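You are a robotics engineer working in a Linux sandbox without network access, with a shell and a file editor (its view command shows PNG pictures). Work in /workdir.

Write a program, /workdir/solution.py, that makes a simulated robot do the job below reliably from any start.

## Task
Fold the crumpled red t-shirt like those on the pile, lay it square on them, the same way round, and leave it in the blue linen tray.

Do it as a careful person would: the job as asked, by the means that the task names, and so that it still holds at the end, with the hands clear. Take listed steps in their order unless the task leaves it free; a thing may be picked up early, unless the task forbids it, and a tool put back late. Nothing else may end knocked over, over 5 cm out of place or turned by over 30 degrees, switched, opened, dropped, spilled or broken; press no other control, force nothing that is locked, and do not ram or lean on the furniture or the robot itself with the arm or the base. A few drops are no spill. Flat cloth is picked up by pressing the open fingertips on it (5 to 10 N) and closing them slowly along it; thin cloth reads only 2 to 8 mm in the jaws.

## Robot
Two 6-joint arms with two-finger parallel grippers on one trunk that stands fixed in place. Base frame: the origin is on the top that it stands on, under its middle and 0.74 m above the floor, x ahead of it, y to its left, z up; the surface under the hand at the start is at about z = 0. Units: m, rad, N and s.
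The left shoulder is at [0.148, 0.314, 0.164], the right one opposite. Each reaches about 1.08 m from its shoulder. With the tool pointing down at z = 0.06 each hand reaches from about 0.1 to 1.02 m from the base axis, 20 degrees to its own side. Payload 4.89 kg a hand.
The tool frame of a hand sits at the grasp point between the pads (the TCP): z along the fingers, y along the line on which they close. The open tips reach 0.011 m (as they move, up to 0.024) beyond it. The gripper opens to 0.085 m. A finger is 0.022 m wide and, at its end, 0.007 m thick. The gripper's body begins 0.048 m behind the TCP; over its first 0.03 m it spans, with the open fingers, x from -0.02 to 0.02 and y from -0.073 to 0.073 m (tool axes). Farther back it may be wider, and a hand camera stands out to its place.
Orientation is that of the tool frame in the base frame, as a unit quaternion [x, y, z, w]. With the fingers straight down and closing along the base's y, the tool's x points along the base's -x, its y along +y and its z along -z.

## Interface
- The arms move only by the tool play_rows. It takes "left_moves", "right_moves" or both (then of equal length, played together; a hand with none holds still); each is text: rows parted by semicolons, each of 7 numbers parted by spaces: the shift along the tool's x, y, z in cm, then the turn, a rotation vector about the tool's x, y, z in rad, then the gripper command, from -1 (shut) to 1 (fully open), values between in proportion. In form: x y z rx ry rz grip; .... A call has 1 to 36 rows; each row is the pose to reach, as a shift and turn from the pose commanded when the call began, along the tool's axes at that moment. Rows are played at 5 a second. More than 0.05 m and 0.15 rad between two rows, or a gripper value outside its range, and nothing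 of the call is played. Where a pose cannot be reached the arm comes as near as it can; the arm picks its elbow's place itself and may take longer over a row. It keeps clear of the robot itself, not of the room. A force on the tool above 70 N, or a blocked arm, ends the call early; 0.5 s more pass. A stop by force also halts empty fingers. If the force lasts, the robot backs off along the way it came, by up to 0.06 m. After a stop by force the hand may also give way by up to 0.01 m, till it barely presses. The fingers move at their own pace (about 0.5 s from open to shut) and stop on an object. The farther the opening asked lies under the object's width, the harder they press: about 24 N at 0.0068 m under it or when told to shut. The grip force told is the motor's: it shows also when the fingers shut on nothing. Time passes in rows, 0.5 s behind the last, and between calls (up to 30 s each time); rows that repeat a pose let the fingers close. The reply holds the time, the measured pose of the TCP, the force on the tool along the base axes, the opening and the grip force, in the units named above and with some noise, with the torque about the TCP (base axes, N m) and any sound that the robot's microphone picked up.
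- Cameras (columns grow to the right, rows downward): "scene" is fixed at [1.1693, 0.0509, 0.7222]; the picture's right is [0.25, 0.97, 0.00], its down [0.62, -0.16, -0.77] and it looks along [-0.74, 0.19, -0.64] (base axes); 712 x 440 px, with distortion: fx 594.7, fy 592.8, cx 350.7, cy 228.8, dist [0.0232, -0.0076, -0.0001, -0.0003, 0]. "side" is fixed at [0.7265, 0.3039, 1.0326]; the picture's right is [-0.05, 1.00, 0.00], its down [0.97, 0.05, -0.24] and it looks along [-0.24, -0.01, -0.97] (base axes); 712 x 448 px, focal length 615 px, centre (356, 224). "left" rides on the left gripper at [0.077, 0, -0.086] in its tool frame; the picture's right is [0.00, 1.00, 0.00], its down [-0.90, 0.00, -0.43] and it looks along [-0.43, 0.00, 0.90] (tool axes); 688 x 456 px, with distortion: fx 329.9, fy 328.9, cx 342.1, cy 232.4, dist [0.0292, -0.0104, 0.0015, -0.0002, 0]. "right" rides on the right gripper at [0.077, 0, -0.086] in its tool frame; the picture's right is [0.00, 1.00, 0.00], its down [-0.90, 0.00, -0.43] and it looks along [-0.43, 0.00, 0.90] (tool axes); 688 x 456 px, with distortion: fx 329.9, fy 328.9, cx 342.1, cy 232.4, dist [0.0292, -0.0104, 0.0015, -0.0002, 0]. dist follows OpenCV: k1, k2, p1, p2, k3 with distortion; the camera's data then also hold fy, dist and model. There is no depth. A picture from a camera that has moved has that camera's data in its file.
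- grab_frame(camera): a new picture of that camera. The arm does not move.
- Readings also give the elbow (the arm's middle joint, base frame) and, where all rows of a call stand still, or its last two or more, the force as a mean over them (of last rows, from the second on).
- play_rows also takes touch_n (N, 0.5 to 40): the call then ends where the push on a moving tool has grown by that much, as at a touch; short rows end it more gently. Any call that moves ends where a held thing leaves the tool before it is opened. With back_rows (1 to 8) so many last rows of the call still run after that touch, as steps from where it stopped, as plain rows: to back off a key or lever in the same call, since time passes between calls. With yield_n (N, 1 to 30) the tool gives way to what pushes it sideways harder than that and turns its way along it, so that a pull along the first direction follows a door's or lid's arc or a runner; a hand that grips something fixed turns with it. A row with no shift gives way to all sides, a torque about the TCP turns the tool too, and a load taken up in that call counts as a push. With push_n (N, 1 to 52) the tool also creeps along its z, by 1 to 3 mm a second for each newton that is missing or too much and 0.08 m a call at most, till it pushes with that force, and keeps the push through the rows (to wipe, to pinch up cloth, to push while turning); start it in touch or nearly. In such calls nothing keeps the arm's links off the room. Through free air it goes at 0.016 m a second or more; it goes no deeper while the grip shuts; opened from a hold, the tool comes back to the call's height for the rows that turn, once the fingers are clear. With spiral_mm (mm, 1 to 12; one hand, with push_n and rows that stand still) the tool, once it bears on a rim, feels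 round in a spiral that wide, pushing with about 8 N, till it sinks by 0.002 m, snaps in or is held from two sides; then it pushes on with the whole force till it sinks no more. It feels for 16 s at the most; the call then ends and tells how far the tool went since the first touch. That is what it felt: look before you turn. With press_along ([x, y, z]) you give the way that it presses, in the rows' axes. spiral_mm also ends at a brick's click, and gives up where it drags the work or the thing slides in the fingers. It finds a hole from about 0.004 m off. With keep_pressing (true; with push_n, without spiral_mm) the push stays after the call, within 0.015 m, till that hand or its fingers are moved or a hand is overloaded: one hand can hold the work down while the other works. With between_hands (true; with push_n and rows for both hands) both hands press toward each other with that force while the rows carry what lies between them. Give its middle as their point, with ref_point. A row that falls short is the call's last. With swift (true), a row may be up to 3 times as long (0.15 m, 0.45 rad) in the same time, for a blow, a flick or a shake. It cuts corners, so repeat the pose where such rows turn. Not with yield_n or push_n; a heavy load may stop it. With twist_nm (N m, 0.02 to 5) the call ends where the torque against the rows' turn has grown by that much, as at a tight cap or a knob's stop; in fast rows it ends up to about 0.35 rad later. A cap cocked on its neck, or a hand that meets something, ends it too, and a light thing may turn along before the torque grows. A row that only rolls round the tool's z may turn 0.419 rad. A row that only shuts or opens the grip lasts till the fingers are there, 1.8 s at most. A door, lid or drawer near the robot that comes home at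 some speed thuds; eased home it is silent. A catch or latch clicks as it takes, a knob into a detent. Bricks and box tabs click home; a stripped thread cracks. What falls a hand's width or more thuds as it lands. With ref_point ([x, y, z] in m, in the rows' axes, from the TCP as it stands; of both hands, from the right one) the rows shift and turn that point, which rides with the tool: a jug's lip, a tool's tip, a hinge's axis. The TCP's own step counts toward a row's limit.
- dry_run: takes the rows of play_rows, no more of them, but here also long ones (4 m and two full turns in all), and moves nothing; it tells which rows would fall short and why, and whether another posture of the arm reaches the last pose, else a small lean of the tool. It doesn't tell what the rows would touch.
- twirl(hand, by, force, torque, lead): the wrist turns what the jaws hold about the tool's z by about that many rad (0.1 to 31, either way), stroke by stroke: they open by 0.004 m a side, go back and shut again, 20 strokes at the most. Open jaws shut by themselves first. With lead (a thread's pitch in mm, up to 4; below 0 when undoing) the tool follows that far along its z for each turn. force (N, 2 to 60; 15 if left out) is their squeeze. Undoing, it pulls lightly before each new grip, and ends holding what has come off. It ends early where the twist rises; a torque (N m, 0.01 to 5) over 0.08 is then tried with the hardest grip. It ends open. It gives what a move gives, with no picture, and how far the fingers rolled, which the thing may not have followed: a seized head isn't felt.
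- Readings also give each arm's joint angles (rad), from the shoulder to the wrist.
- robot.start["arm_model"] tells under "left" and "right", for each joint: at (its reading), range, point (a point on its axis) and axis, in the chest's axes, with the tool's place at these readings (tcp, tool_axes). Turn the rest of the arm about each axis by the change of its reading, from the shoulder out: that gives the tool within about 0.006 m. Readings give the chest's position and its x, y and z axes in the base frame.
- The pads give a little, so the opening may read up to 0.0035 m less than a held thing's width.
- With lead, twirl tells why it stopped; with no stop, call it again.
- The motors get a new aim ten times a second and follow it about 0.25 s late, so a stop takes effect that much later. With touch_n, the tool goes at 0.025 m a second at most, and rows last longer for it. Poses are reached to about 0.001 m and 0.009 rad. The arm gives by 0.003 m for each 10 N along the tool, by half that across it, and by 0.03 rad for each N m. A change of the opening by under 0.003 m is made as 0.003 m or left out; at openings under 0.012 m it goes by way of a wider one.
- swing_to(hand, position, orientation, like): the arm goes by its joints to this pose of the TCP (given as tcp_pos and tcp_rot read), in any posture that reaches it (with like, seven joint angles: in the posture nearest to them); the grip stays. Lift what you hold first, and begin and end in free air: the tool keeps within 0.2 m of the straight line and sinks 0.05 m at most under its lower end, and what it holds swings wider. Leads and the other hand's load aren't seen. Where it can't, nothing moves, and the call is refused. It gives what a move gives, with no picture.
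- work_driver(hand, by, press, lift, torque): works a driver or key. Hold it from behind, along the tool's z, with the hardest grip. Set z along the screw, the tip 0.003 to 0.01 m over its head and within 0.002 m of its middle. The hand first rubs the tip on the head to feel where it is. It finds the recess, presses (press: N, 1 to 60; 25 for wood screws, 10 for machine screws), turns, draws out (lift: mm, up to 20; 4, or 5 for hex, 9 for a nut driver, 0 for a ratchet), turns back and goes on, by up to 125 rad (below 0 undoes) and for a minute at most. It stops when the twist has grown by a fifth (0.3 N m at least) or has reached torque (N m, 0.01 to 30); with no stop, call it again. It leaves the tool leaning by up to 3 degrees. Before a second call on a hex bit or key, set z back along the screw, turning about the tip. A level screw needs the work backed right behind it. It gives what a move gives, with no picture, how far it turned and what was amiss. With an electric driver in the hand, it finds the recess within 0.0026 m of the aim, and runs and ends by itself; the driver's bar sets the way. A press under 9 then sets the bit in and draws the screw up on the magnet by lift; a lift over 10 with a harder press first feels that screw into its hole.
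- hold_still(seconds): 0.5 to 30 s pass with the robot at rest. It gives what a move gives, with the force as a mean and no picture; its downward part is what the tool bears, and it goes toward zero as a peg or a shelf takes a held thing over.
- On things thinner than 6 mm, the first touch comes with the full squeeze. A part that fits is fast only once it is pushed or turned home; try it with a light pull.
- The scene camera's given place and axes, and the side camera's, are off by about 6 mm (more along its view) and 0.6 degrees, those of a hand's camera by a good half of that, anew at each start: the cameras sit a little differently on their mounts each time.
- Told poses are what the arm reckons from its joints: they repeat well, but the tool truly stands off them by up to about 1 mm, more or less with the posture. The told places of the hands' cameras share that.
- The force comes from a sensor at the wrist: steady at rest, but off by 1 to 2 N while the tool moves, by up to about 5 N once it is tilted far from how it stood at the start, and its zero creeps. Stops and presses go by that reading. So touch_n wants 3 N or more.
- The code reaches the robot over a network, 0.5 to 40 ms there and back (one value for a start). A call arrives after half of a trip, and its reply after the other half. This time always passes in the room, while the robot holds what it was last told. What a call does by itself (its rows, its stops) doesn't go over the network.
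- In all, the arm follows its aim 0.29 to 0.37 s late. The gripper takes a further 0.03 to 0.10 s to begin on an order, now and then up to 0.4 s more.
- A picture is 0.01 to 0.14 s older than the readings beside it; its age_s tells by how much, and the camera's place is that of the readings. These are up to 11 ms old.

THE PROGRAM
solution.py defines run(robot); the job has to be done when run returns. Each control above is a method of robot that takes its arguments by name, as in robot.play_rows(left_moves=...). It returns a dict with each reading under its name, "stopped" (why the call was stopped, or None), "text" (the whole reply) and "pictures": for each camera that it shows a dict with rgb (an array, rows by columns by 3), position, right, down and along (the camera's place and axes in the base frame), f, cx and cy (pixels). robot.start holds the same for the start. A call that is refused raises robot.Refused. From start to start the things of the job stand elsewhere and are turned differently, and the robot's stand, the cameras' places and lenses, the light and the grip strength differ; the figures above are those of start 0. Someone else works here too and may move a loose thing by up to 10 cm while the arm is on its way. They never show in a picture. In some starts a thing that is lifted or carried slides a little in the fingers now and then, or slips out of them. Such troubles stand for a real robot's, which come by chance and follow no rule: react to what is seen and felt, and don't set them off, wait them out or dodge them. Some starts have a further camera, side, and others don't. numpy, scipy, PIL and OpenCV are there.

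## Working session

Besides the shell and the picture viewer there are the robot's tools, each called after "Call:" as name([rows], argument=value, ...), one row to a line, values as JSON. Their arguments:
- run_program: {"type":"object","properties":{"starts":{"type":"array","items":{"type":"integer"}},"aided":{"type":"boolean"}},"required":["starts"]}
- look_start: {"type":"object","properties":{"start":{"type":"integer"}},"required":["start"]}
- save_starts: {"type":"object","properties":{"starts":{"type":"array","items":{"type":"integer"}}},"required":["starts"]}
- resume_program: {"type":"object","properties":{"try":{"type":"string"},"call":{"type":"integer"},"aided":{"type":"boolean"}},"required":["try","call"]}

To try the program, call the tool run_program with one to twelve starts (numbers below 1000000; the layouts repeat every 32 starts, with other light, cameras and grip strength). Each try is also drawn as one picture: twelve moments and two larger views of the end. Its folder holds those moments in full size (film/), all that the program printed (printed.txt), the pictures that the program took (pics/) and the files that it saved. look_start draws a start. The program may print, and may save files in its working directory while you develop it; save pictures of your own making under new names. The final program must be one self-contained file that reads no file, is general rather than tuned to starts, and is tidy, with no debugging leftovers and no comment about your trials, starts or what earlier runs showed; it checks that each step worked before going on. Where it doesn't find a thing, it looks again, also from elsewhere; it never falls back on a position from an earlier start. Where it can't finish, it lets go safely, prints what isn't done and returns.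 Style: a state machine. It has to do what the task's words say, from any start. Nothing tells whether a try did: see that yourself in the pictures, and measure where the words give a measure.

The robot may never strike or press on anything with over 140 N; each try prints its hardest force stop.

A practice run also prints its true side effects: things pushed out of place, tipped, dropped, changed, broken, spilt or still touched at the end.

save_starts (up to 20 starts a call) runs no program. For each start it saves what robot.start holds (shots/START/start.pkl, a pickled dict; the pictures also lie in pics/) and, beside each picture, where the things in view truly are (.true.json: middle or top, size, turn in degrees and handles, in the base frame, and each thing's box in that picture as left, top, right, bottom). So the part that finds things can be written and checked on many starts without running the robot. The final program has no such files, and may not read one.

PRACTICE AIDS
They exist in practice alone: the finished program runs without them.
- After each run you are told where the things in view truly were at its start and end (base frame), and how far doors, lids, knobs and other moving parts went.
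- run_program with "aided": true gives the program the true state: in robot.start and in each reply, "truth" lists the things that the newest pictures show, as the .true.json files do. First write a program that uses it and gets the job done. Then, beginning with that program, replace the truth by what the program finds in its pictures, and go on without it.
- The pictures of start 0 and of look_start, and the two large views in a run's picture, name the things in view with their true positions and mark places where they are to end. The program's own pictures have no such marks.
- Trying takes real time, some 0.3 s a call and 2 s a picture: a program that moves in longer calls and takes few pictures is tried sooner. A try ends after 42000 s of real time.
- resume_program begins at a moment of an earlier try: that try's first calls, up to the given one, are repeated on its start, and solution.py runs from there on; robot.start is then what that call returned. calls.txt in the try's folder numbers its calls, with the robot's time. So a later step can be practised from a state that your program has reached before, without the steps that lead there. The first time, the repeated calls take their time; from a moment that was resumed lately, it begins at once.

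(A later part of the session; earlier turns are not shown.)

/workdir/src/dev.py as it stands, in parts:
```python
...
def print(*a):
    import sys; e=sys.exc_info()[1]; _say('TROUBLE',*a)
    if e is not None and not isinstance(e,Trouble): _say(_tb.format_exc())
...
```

```bash
cd /workdir; for s in 34 37 46; do echo == $s; awk '/STATE fold_side/,/STATE take_back/' runs/014_start$s/log.txt | grep -v "edge from\|tray (\|TRUTH\|cloth area" | grep -v "g0.08.*g0.08" | cut -c8-175; done
```

```text
== 34
t=133.7 #73 STATE fold_side
t=133.7 #73   straight (0.263,0.190,-61.6) side 1
t=137.8 #74   play  | [0.468, 0.28, 0.026] F[-0.6, -0.3, 0.1] g0.0424 | [0.782, -0.09, 0.027] F[0.9, -0.1, 1.1] g0.0432
t=140.9 #75   play  | [0.451, 0.266, 0.04] F[0.3, -0.4, -1.0] g0.0032 | [0.766, -0.104, 0.04] F[0.2, -0.3, 0.9] g0.004
t=143.2 #77   play  | [0.361, 0.22, 0.034] F[0.7, -0.1, 1.3] g0.0032 | [0.499, -0.243, 0.036] F[1.2, 0.7, 2.0] g0.0044
t=145.9 #79   play  | [0.322, 0.198, 0.144] F[-0.1, 0.0, -1.0] g0.0432 | [0.46, -0.263, 0.145] F[0.9, 0.2, 0.5] g0.0424
t=145.9 #79 STATE fold_hem
t=147.6 #81     truth open 0.71 neck [0.559, -0.373, 0.002] own [[0.107, 0.122, 0.014], [0.337, 0.237, 0.019], [0.484, -0.256, 0.02], [0.373, -0.353, 0.011]] top 0.031
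t=147.6 #82   match (0.281,0.197,-64.3) iou 0.965
t=147.6 #82   squared (0.274,0.195,-63.1) side 1
t=152.8 #83   play  | [0.39, 0.235, 0.026] F[-1.2, 0.6, 7.5] g0.0432 | [0.108, 0.099, 0.032] F[0.4, 0.3, -0.4] g0.0432
t=160.9 #84   play  | [0.398, 0.215, 0.04] F[-0.2, -0.2, -0.9] g0.0044 | [0.119, 0.08, 0.046] F[0.7, 0.7, -0.8] g0.0048
t=164.2 #86   play  | [0.621, -0.217, 0.04] F[-0.6, 1.5, 4.1] g0.0044 | [0.347, -0.362, 0.041] F[0.0, 1.3, 2.0] g0.0048
t=166.1 #88   play  | [0.64, -0.256, 0.149] F[-0.1, -0.1, 0.1] g0.0424 | [0.368, -0.402, 0.148] F[0.6, 0.7, -0.9] g0.0432
t=166.1 #88 STATE measure
t=168.3 #90     truth open 0.39 neck [0.558, -0.377, 0.002] own [[0.367, -0.375, 0.022], [0.59, -0.258, 0.042], [0.486, -0.259, 0.017], [0.374, -0.355, 0.006]] top 0.04
t=168.3 #91   match (0.293,0.192,-65.1) iou 0.927
t=168.3 #91   squared (0.287,0.197,-64.3) side 1
t=168.3 #91 STATE fetch_tray
t=179.5 #96   play  | [0.574, 0.637, 0.072] F[-0.3, -0.7, -0.7] g0.0592 | [0.406, -0.42, 0.445] F[0.6, 0.2, -0.2] g0.0848
t=182.2 #97   play touch_n | [0.573, 0.646, 0.029] F[0.2, -0.8, 0.8] g0.0592 | [0.406, -0.42, 0.445] F[0.5, 0.1, -0.4] g0.0848 STOP stopped in row 3 (left hand): the fo
t=184.0 #98   play  | [0.573, 0.597, 0.139] F[-0.2, 0.2, -1.6] g0.0592 | [0.406, -0.42, 0.445] F[0.5, 0.3, -0.1] g0.0848
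t=188.1 #101   play  | [0.572, 0.641, 0.07] F[-0.5, -0.6, -0.7] g0.0596 | [0.406, -0.42, 0.445] F[0.9, 0.4, -0.5] g0.0848
t=190.7 #102   play touch_n | [0.572, 0.655, 0.025] F[0.4, 1.8, 2.0] g0.0596 | [0.406, -0.42, 0.445] F[0.9, 0.4, -0.4] g0.0848
t=195.3 #103   play  | [0.576, 0.353, 0.21] F[-0.4, -0.4, -1.5] g0.0596 | [0.406, -0.42, 0.445] F[0.8, 0.3, -0.5] g0.0848
t=196.8 #105   pile (0.561,0.199,361.2)
t=196.8 #105 STATE drape
t=204.6 #106   play  | [0.569, -0.048, 0.034] F[-0.6, 0.5, 2.6] g0.0608 | [0.653, -0.229, 0.032] F[0.6, 1.7, 1.6] g0.0608
t=208.6 #107   play  | [0.546, -0.056, 0.039] F[-0.2, -0.4, 0.5] g0.0052 | [0.631, -0.239, 0.037] F[-0.6, 1.5, 0.7] g0.0088
t=211.2 #109   play  | [0.456, -0.099, 0.189] F[0.1, -0.7, -0.2] g0.0052 | [0.538, -0.284, 0.189] F[0.2, 0.4, -1.9] g0.0084
t=211.2 #111     truth open 0.28 neck [0.553, -0.377, 0.027] own [[0.368, -0.375, 0.021], [0.495, -0.291, 0.15], [0.472, -0.265, 0.028], [0.375, -0.354, 0.006]] top 0.1
t=211.2 #111   left_behind False scoop 0.033 0.45 0.027 truth [0.553, -0.377, 0.027]
t=216.7 #112   play  | [0.688, 0.257, 0.574] F[-2.1, 0.2, 0.7] g0.0048 | [0.473, 0.255, 0.566] F[3.1, -1.3, 2.0] g0.0072
t=221.7 #114   play  | [0.691, 0.333, 0.081] F[-0.5, -1.0, 3.3] g0.0048 | [0.477, 0.34, 0.08] F[1.2, -3.1, 2.7] g0.0072
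t=223.9 #116   play  | [0.693, 0.351, 0.192] F[0.1, 0.2, 0.1] g0.0236 | [0.479, 0.352, 0.192] F[0.8, 0.2, 1.9] g0.0232
t=223.9 #116 STATE check
t=227.3 #118     truth open 0.3 neck [0.421, 0.166, 0.045] own [[0.561, 0.157, 0.052], [0.514, 0.309, 0.044], [0.546, 0.174, 0.063], [0.572, 0.244, 0.044]] top 0.09
t=227.3 #118   flaws {'sticking out': 1.06, 'off the middle': 1.87, 'too far along': 0.4}
t=227.3 #118 TROUBLE check: off the middle
t=227.3 #118 STATE take_back
== 37
t=192.9 #92 STATE fold_side
t=192.9 #92   straight (0.165,-0.004,-40.1) side 1
t=197.0 #93   play  | [0.291, 0.15, 0.025] F[0.5, -0.1, 0.0] g0.0432 | [0.757, -0.054, 0.026] F[-0.7, 1.3, 2.2] g0.0428
t=200.4 #94   play  | [0.282, 0.131, 0.039] F[0.8, 0.0, 0.0] g0.0032 | [0.748, -0.073, 0.04] F[-1.7, 0.9, 1.1] g0.0028
t=202.8 #96   play  | [0.23, 0.078, 0.034] F[0.4, 0.3, 0.9] g0.0032 | [0.527, -0.333, 0.036] F[-0.6, 1.7, 2.0] g0.0028
t=204.8 #98   play  | [0.201, 0.044, 0.144] F[0.4, 0.3, -0.2] g0.042 | [0.495, -0.367, 0.144] F[0.3, 0.9, 1.4] g0.0428
t=204.8 #98 STATE fold_hem
t=207.6 #100     truth open 0.67 neck [0.652, -0.416, 0.002] own [[0.014, -0.169, 0.007], [0.225, 0.09, 0.009], [0.526, -0.363, 0.01], [0.521, -0.414, 0.01]] top 0.034
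t=207.6 #101   match (0.168,0.012,-41.0) iou 0.910
t=207.6 #101   squared (0.176,0.005,-41.7) side 1
t=212.0 #102   play  | [0.252, 0.102, 0.025] F[-0.4, 0.6, 4.0] g0.0424 | [0.057, -0.145, 0.032] F[0.2, 1.5, 0.9] g0.0424
t=215.4 #103   play  | [0.269, 0.09, 0.038] F[0.5, -0.2, -0.3] g0.0032 | [0.074, -0.157, 0.045] F[0.7, 0.9, 1.2] g0.0004
t=217.0 #105   play  | [0.269, 0.09, 0.038] F[0.7, 0.0, -0.4] g0.0032 | [0.07, -0.161, 0.033] F[0.2, 0.5, 1.0] g0.0432
t=223.3 #107   play push_n | [0.269, 0.09, 0.038] F[0.8, -0.2, -0.2] g0.0032 | [0.069, -0.162, 0.028] F[1.3, 0.9, 7.1] g0.0044
t=226.7 #108   play  | [0.663, -0.267, 0.039] F[0.6, 0.0, 0.0] g0.0032 | [0.44, -0.497, 0.039] F[-1.2, 0.7, 2.7] g0.002
t=228.6 #110   play  | [0.693, -0.29, 0.146] F[1.7, -0.5, -1.5] g0.0428 | [0.472, -0.527, 0.15] F[-0.5, 0.5, 0.7] g0.0428
t=228.6 #110 STATE measure
t=231.3 #112     truth open 0.37 neck [0.655, -0.419, 0.002] own [[0.407, -0.478, 0.012], [0.68, -0.321, 0.028], [0.528, -0.366, 0.01], [0.526, -0.415, 0.006]] top 0.05
t=231.3 #113   match (0.197,0.025,-44.9) iou 0.955
t=231.3 #113   squared (0.182,0.013,-42.8) side 1
t=231.3 #113 STATE fetch_tray
t=241.7 #118   play  | [0.612, 0.596, 0.072] F[-0.1, -0.9, 1.5] g0.0596 | [0.406, -0.42, 0.445] F[-0.2, 1.3, 1.2] g0.0852
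t=244.3 #119   play touch_n | [0.61, 0.607, 0.023] F[-0.2, -0.8, 1.4] g0.0596 | [0.406, -0.42, 0.445] F[-0.5, 1.2, 1.0] g0.0852
t=248.8 #120   play  | [0.586, 0.313, 0.212] F[-0.2, -0.7, 1.2] g0.0596 | [0.406, -0.42, 0.445] F[-0.5, 1.2, 1.2] g0.0852
t=250.3 #122   pile (0.558,0.180,355.5)
t=250.3 #122 STATE drape
t=257.0 #123   play  | [0.528, -0.112, 0.034] F[0.5, 1.7, -0.6] g0.06 | [0.698, -0.263, 0.032] F[0.5, 1.4, 3.4] g0.0596
t=265.5 #124   play  | [0.511, -0.13, 0.038] F[0.8, 1.0, -0.6] g0.006 | [0.682, -0.282, 0.037] F[0.4, 0.9, 1.1] g0.0028
t=267.1 #126   play  | [0.441, -0.199, 0.19] F[1.1, 1.3, -2.1] g0.006 | [0.612, -0.357, 0.19] F[0.6, 1.2, 0.8] g0.0028
t=268.8 #128   play  | [0.531, -0.109, 0.037] F[0.3, 0.8, -0.7] g0.0592 | [0.699, -0.264, 0.038] F[0.6, 0.4, 0.8] g0.06
t=270.6 #129   play  | [0.563, -0.073, 0.136] F[0.1, 1.3, -1.0] g0.0424 | [0.731, -0.23, 0.137] F[0.3, 1.1, 0.6] g0.0432
t=270.6 #129 STATE measure
t=274.3 #131     truth open 0.37 neck [0.657, -0.418, 0.002] own [[0.407, -0.478, 0.012], [0.682, -0.322, 0.016], [0.527, -0.366, 0.007], [0.526, -0.414, 0.005]] top 0.
t=274.3 #132   match (0.190,0.022,-43.9) iou 0.941
t=274.3 #132   squared (0.178,0.004,-41.7) side 1
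t=274.3 #132 STATE fetch_tray
t=280.0 #136   pile (0.558,0.180,355.5)
t=280.0 #136 STATE drape
t=287.5 #137   play  | [0.521, -0.107, 0.032] F[-0.5, 2.5, 2.3] g0.06 | [0.688, -0.259, 0.033] F[-0.3, 1.6, 4.3] g0.0596
t=295.3 #138   play  | [0.505, -0.125, 0.036] F[0.5, 0.6, -0.3] g0.0064 | [0.67, -0.278, 0.038] F[1.0, 0.9, 0.0] g0.0052
t=297.9 #140   play  | [0.437, -0.202, 0.19] F[0.9, 1.2, -1.9] g0.0064 | [0.602, -0.354, 0.191] F[0.7, 0.2, 0.6] g0.0052
t=297.9 #142     truth open 0.25 neck [0.644, -0.431, 0.048] own [[0.408, -0.477, 0.012], [0.608, -0.4, 0.147], [0.526, -0.365, 0.014], [0.526, -0.413, 0.005]] top 0.19
t=297.9 #142   left_behind False scoop 0.033 0.45 0.027 truth [0.644, -0.431, 0.048]
t=303.5 #143   play  | [0.693, 0.192, 0.573] F[-1.5, -0.1, -1.1] g0.0064 | [0.46, 0.21, 0.572] F[1.3, 0.5, 0.6] g0.0052
t=309.2 #145   play  | [0.702, 0.294, 0.084] F[-0.7, -1.8, 2.5] g0.0064 | [0.461, 0.332, 0.079] F[1.4, -0.2, 3.9] g0.0032
t=312.1 #147   play  | [0.704, 0.304, 0.19] F[0.3, -0.7, 1.1] g0.0232 | [0.464, 0.341, 0.184] F[-2.0, 0.3, 0.7] g0.0232
t=312.1 #147 STATE check
t=317.2 #149     truth open 0.32 neck [0.402, 0.21, 0.045] own [[0.508, 0.151, 0.049], [0.452, 0.302, 0.048], [0.522, 0.156, 0.059], [0.549, 0.214, 0.045]] top 0.083
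t=317.2 #149   flaws {'sticking out': 1.7, 'off the middle': 0.02, 'too far along': 0.3}
t=317.2 #149 TROUBLE check: sticking out
t=317.2 #149 STATE take_back
== 46
t=123.8 #60 STATE fold_side
t=123.8 #60   straight (0.731,0.011,-154.1) side -1
t=127.8 #61   play  | [0.635, 0.186, 0.025] F[-0.4, 0.5, 3.0] g0.0424 | [0.154, 0.113, 0.029] F[0.8, -0.9, 0.0] g0.0424
t=136.0 #62   play  | [0.638, 0.165, 0.039] F[0.4, -0.1, -0.1] g0.0029 | [0.159, 0.092, 0.043] F[0.3, -1.2, -0.9] g0.0029
t=138.5 #64   play  | [0.678, 0.102, 0.034] F[-0.6, 0.3, 1.4] g0.0029 | [0.316, -0.213, 0.034] F[-0.1, 0.3, 1.0] g0.0029
t=140.6 #66   play  | [0.698, 0.061, 0.145] F[-0.3, 0.5, -0.3] g0.0428 | [0.335, -0.254, 0.142] F[0.4, -1.1, -1.0] g0.0428
t=140.6 #66 STATE fold_hem
t=143.1 #68     truth open 0.71 neck [0.155, -0.267, 0.002] own [[0.704, 0.102, 0.023], [0.829, -0.186, 0.014], [0.324, -0.309, 0.016], [0.312, -0.241, 0.017]] top 0.03
t=145.2 #72   match (0.735,0.018,-154.5) iou 0.942
t=145.2 #72   squared (0.728,0.020,-153.6) side -1
t=149.9 #73   play  | [0.672, 0.134, 0.024] F[0.0, 0.9, 3.7] g0.0428 | [0.796, -0.162, 0.026] F[-0.1, 0.1, 0.1] g0.0424
t=158.2 #74   play  | [0.652, 0.126, 0.038] F[0.0, 0.3, -0.3] g0.0029 | [0.776, -0.17, 0.04] F[0.3, 0.1, -0.4] g0.0036
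t=161.7 #76   play  | [0.191, -0.11, 0.038] F[0.7, 0.8, 1.1] g0.0029 | [0.351, -0.398, 0.039] F[0.6, -1.1, -0.8] g0.0036
t=164.2 #78   play  | [0.151, -0.128, 0.15] F[-0.2, 0.4, 0.2] g0.0428 | [0.311, -0.416, 0.148] F[0.6, -1.3, -2.0] g0.0428
t=164.2 #78 STATE measure
t=166.9 #80     truth open 0.4 neck [0.154, -0.266, 0.002] own [[0.168, -0.154, 0.01], [0.35, -0.408, 0.022], [0.313, -0.309, 0.006], [0.309, -0.243, 0.013]] top 0.052
t=169.2 #84   match (0.731,0.011,-154.0) iou 0.942
t=169.2 #84   squared (0.725,0.022,-153.3) side -1
t=169.2 #84 STATE fetch_tray
t=176.9 #89   play  | [0.63, 0.6, 0.071] F[-0.1, -0.4, -1.3] g0.0601 | [0.406, -0.42, 0.445] F[0.5, -0.6, -1.2] g0.0852
t=179.5 #90   play touch_n | [0.629, 0.612, 0.024] F[-0.1, -1.0, -1.2] g0.0601 | [0.406, -0.42, 0.445] F[0.4, -0.8, -1.1] g0.0852
t=184.2 #91   play  | [0.633, 0.286, 0.21] F[0.3, -0.6, -2.0] g0.0605 | [0.406, -0.42, 0.445] F[0.3, -0.6, -1.2] g0.0852
t=185.7 #93   pile (0.618,0.146,1.9)
t=185.7 #93 STATE drape
t=190.0 #94   play  | [0.362, 0.004, 0.033] F[-1.3, 1.2, 1.2] g0.0595 | [0.166, -0.096, 0.032] F[-0.1, 0.1, 3.6] g0.0595
t=193.5 #95   play  | [0.373, -0.018, 0.038] F[-1.1, 1.1, 0.6] g0.0064 | [0.177, -0.119, 0.036] F[0.1, 0.9, 0.2] g0.006
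t=195.2 #97   play  | [0.422, -0.109, 0.19] F[-1.1, 1.0, 0.5] g0.0064 | [0.221, -0.21, 0.19] F[0.7, 0.3, 0.2] g0.006
t=195.2 #99     truth open 0.28 neck [0.16, -0.276, 0.033] own [[0.208, -0.243, 0.15], [0.351, -0.408, 0.022], [0.312, -0.309, 0.006], [0.309, -0.242, 0.016]] top 0.191
t=195.2 #99   left_behind False scoop 0.033 0.45 0.027 truth [0.16, -0.276, 0.033]
t=199.8 #100   play  | [0.75, 0.111, 0.566] F[-5.2, 1.2, -0.2] g0.0064 | [0.524, 0.07, 0.573] F[4.0, 0.8, -0.5] g0.0056
t=204.7 #102   play  | [0.765, 0.017, 0.081] F[-3.2, 0.8, -1.1] g0.006 | [0.528, -0.001, 0.081] F[2.7, 2.8, 2.2] g0.0056
t=206.6 #104   play  | [0.762, 0.002, 0.191] F[0.3, 0.1, -2.2] g0.0231 | [0.527, -0.02, 0.191] F[0.3, 1.0, 0.8] g0.0237
t=206.6 #104 STATE check
t=208.8 #106     truth open 0.31 neck [0.442, 0.139, 0.045] own [[0.516, 0.038, 0.048], [0.551, 0.144, 0.049], [0.568, 0.111, 0.044], [0.587, 0.183, 0.064]] top 0.082
t=208.8 #106   flaws {'sticking out': 0.94, 'off the middle': 1.1, 'too far along': 0.62}
t=208.8 #106 TROUBLE check: off the middle
t=208.8 #106 STATE take_back
```

```bash
cd /workdir; rm -f view/o.jpg; python3 - <<'E'
import cv2,numpy as np,glob
rows=[]
for s in (34,37,46):
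    fs=sorted(glob.glob(f'runs/014_start{s}/c*_drape.jpg'))[-4:]; print(fs)
    rows.append(np.hstack([cv2.imread(f)[:440,110:610] for f in fs]))
cv2.imwrite('view/o.jpg',np.vstack(rows),[1,88])
E
ls runs/014_start34/film | head -20
```

```text
['runs/014_start34/c108_drape.jpg', 'runs/014_start34/c110_drape.jpg', 'runs/014_start34/c113_drape.jpg', 'runs/014_start34/c115_drape.jpg']
['runs/014_start37/c139_drape.jpg', 'runs/014_start37/c141_drape.jpg', 'runs/014_start37/c144_drape.jpg', 'runs/014_start37/c146_drape.jpg']
['runs/014_start46/c096_drape.jpg', 'runs/014_start46/c098_drape.jpg', 'runs/014_start46/c101_drape.jpg', 'runs/014_start46/c103_drape.jpg']
00_0s.png
01_17s.png
02_38s.png
03_51s.png
04_61s.png
05_75s.png
06_100s.png
07_124s.png
08_141s.png
09_161s.png
10_209s.png
11_227s.png
```

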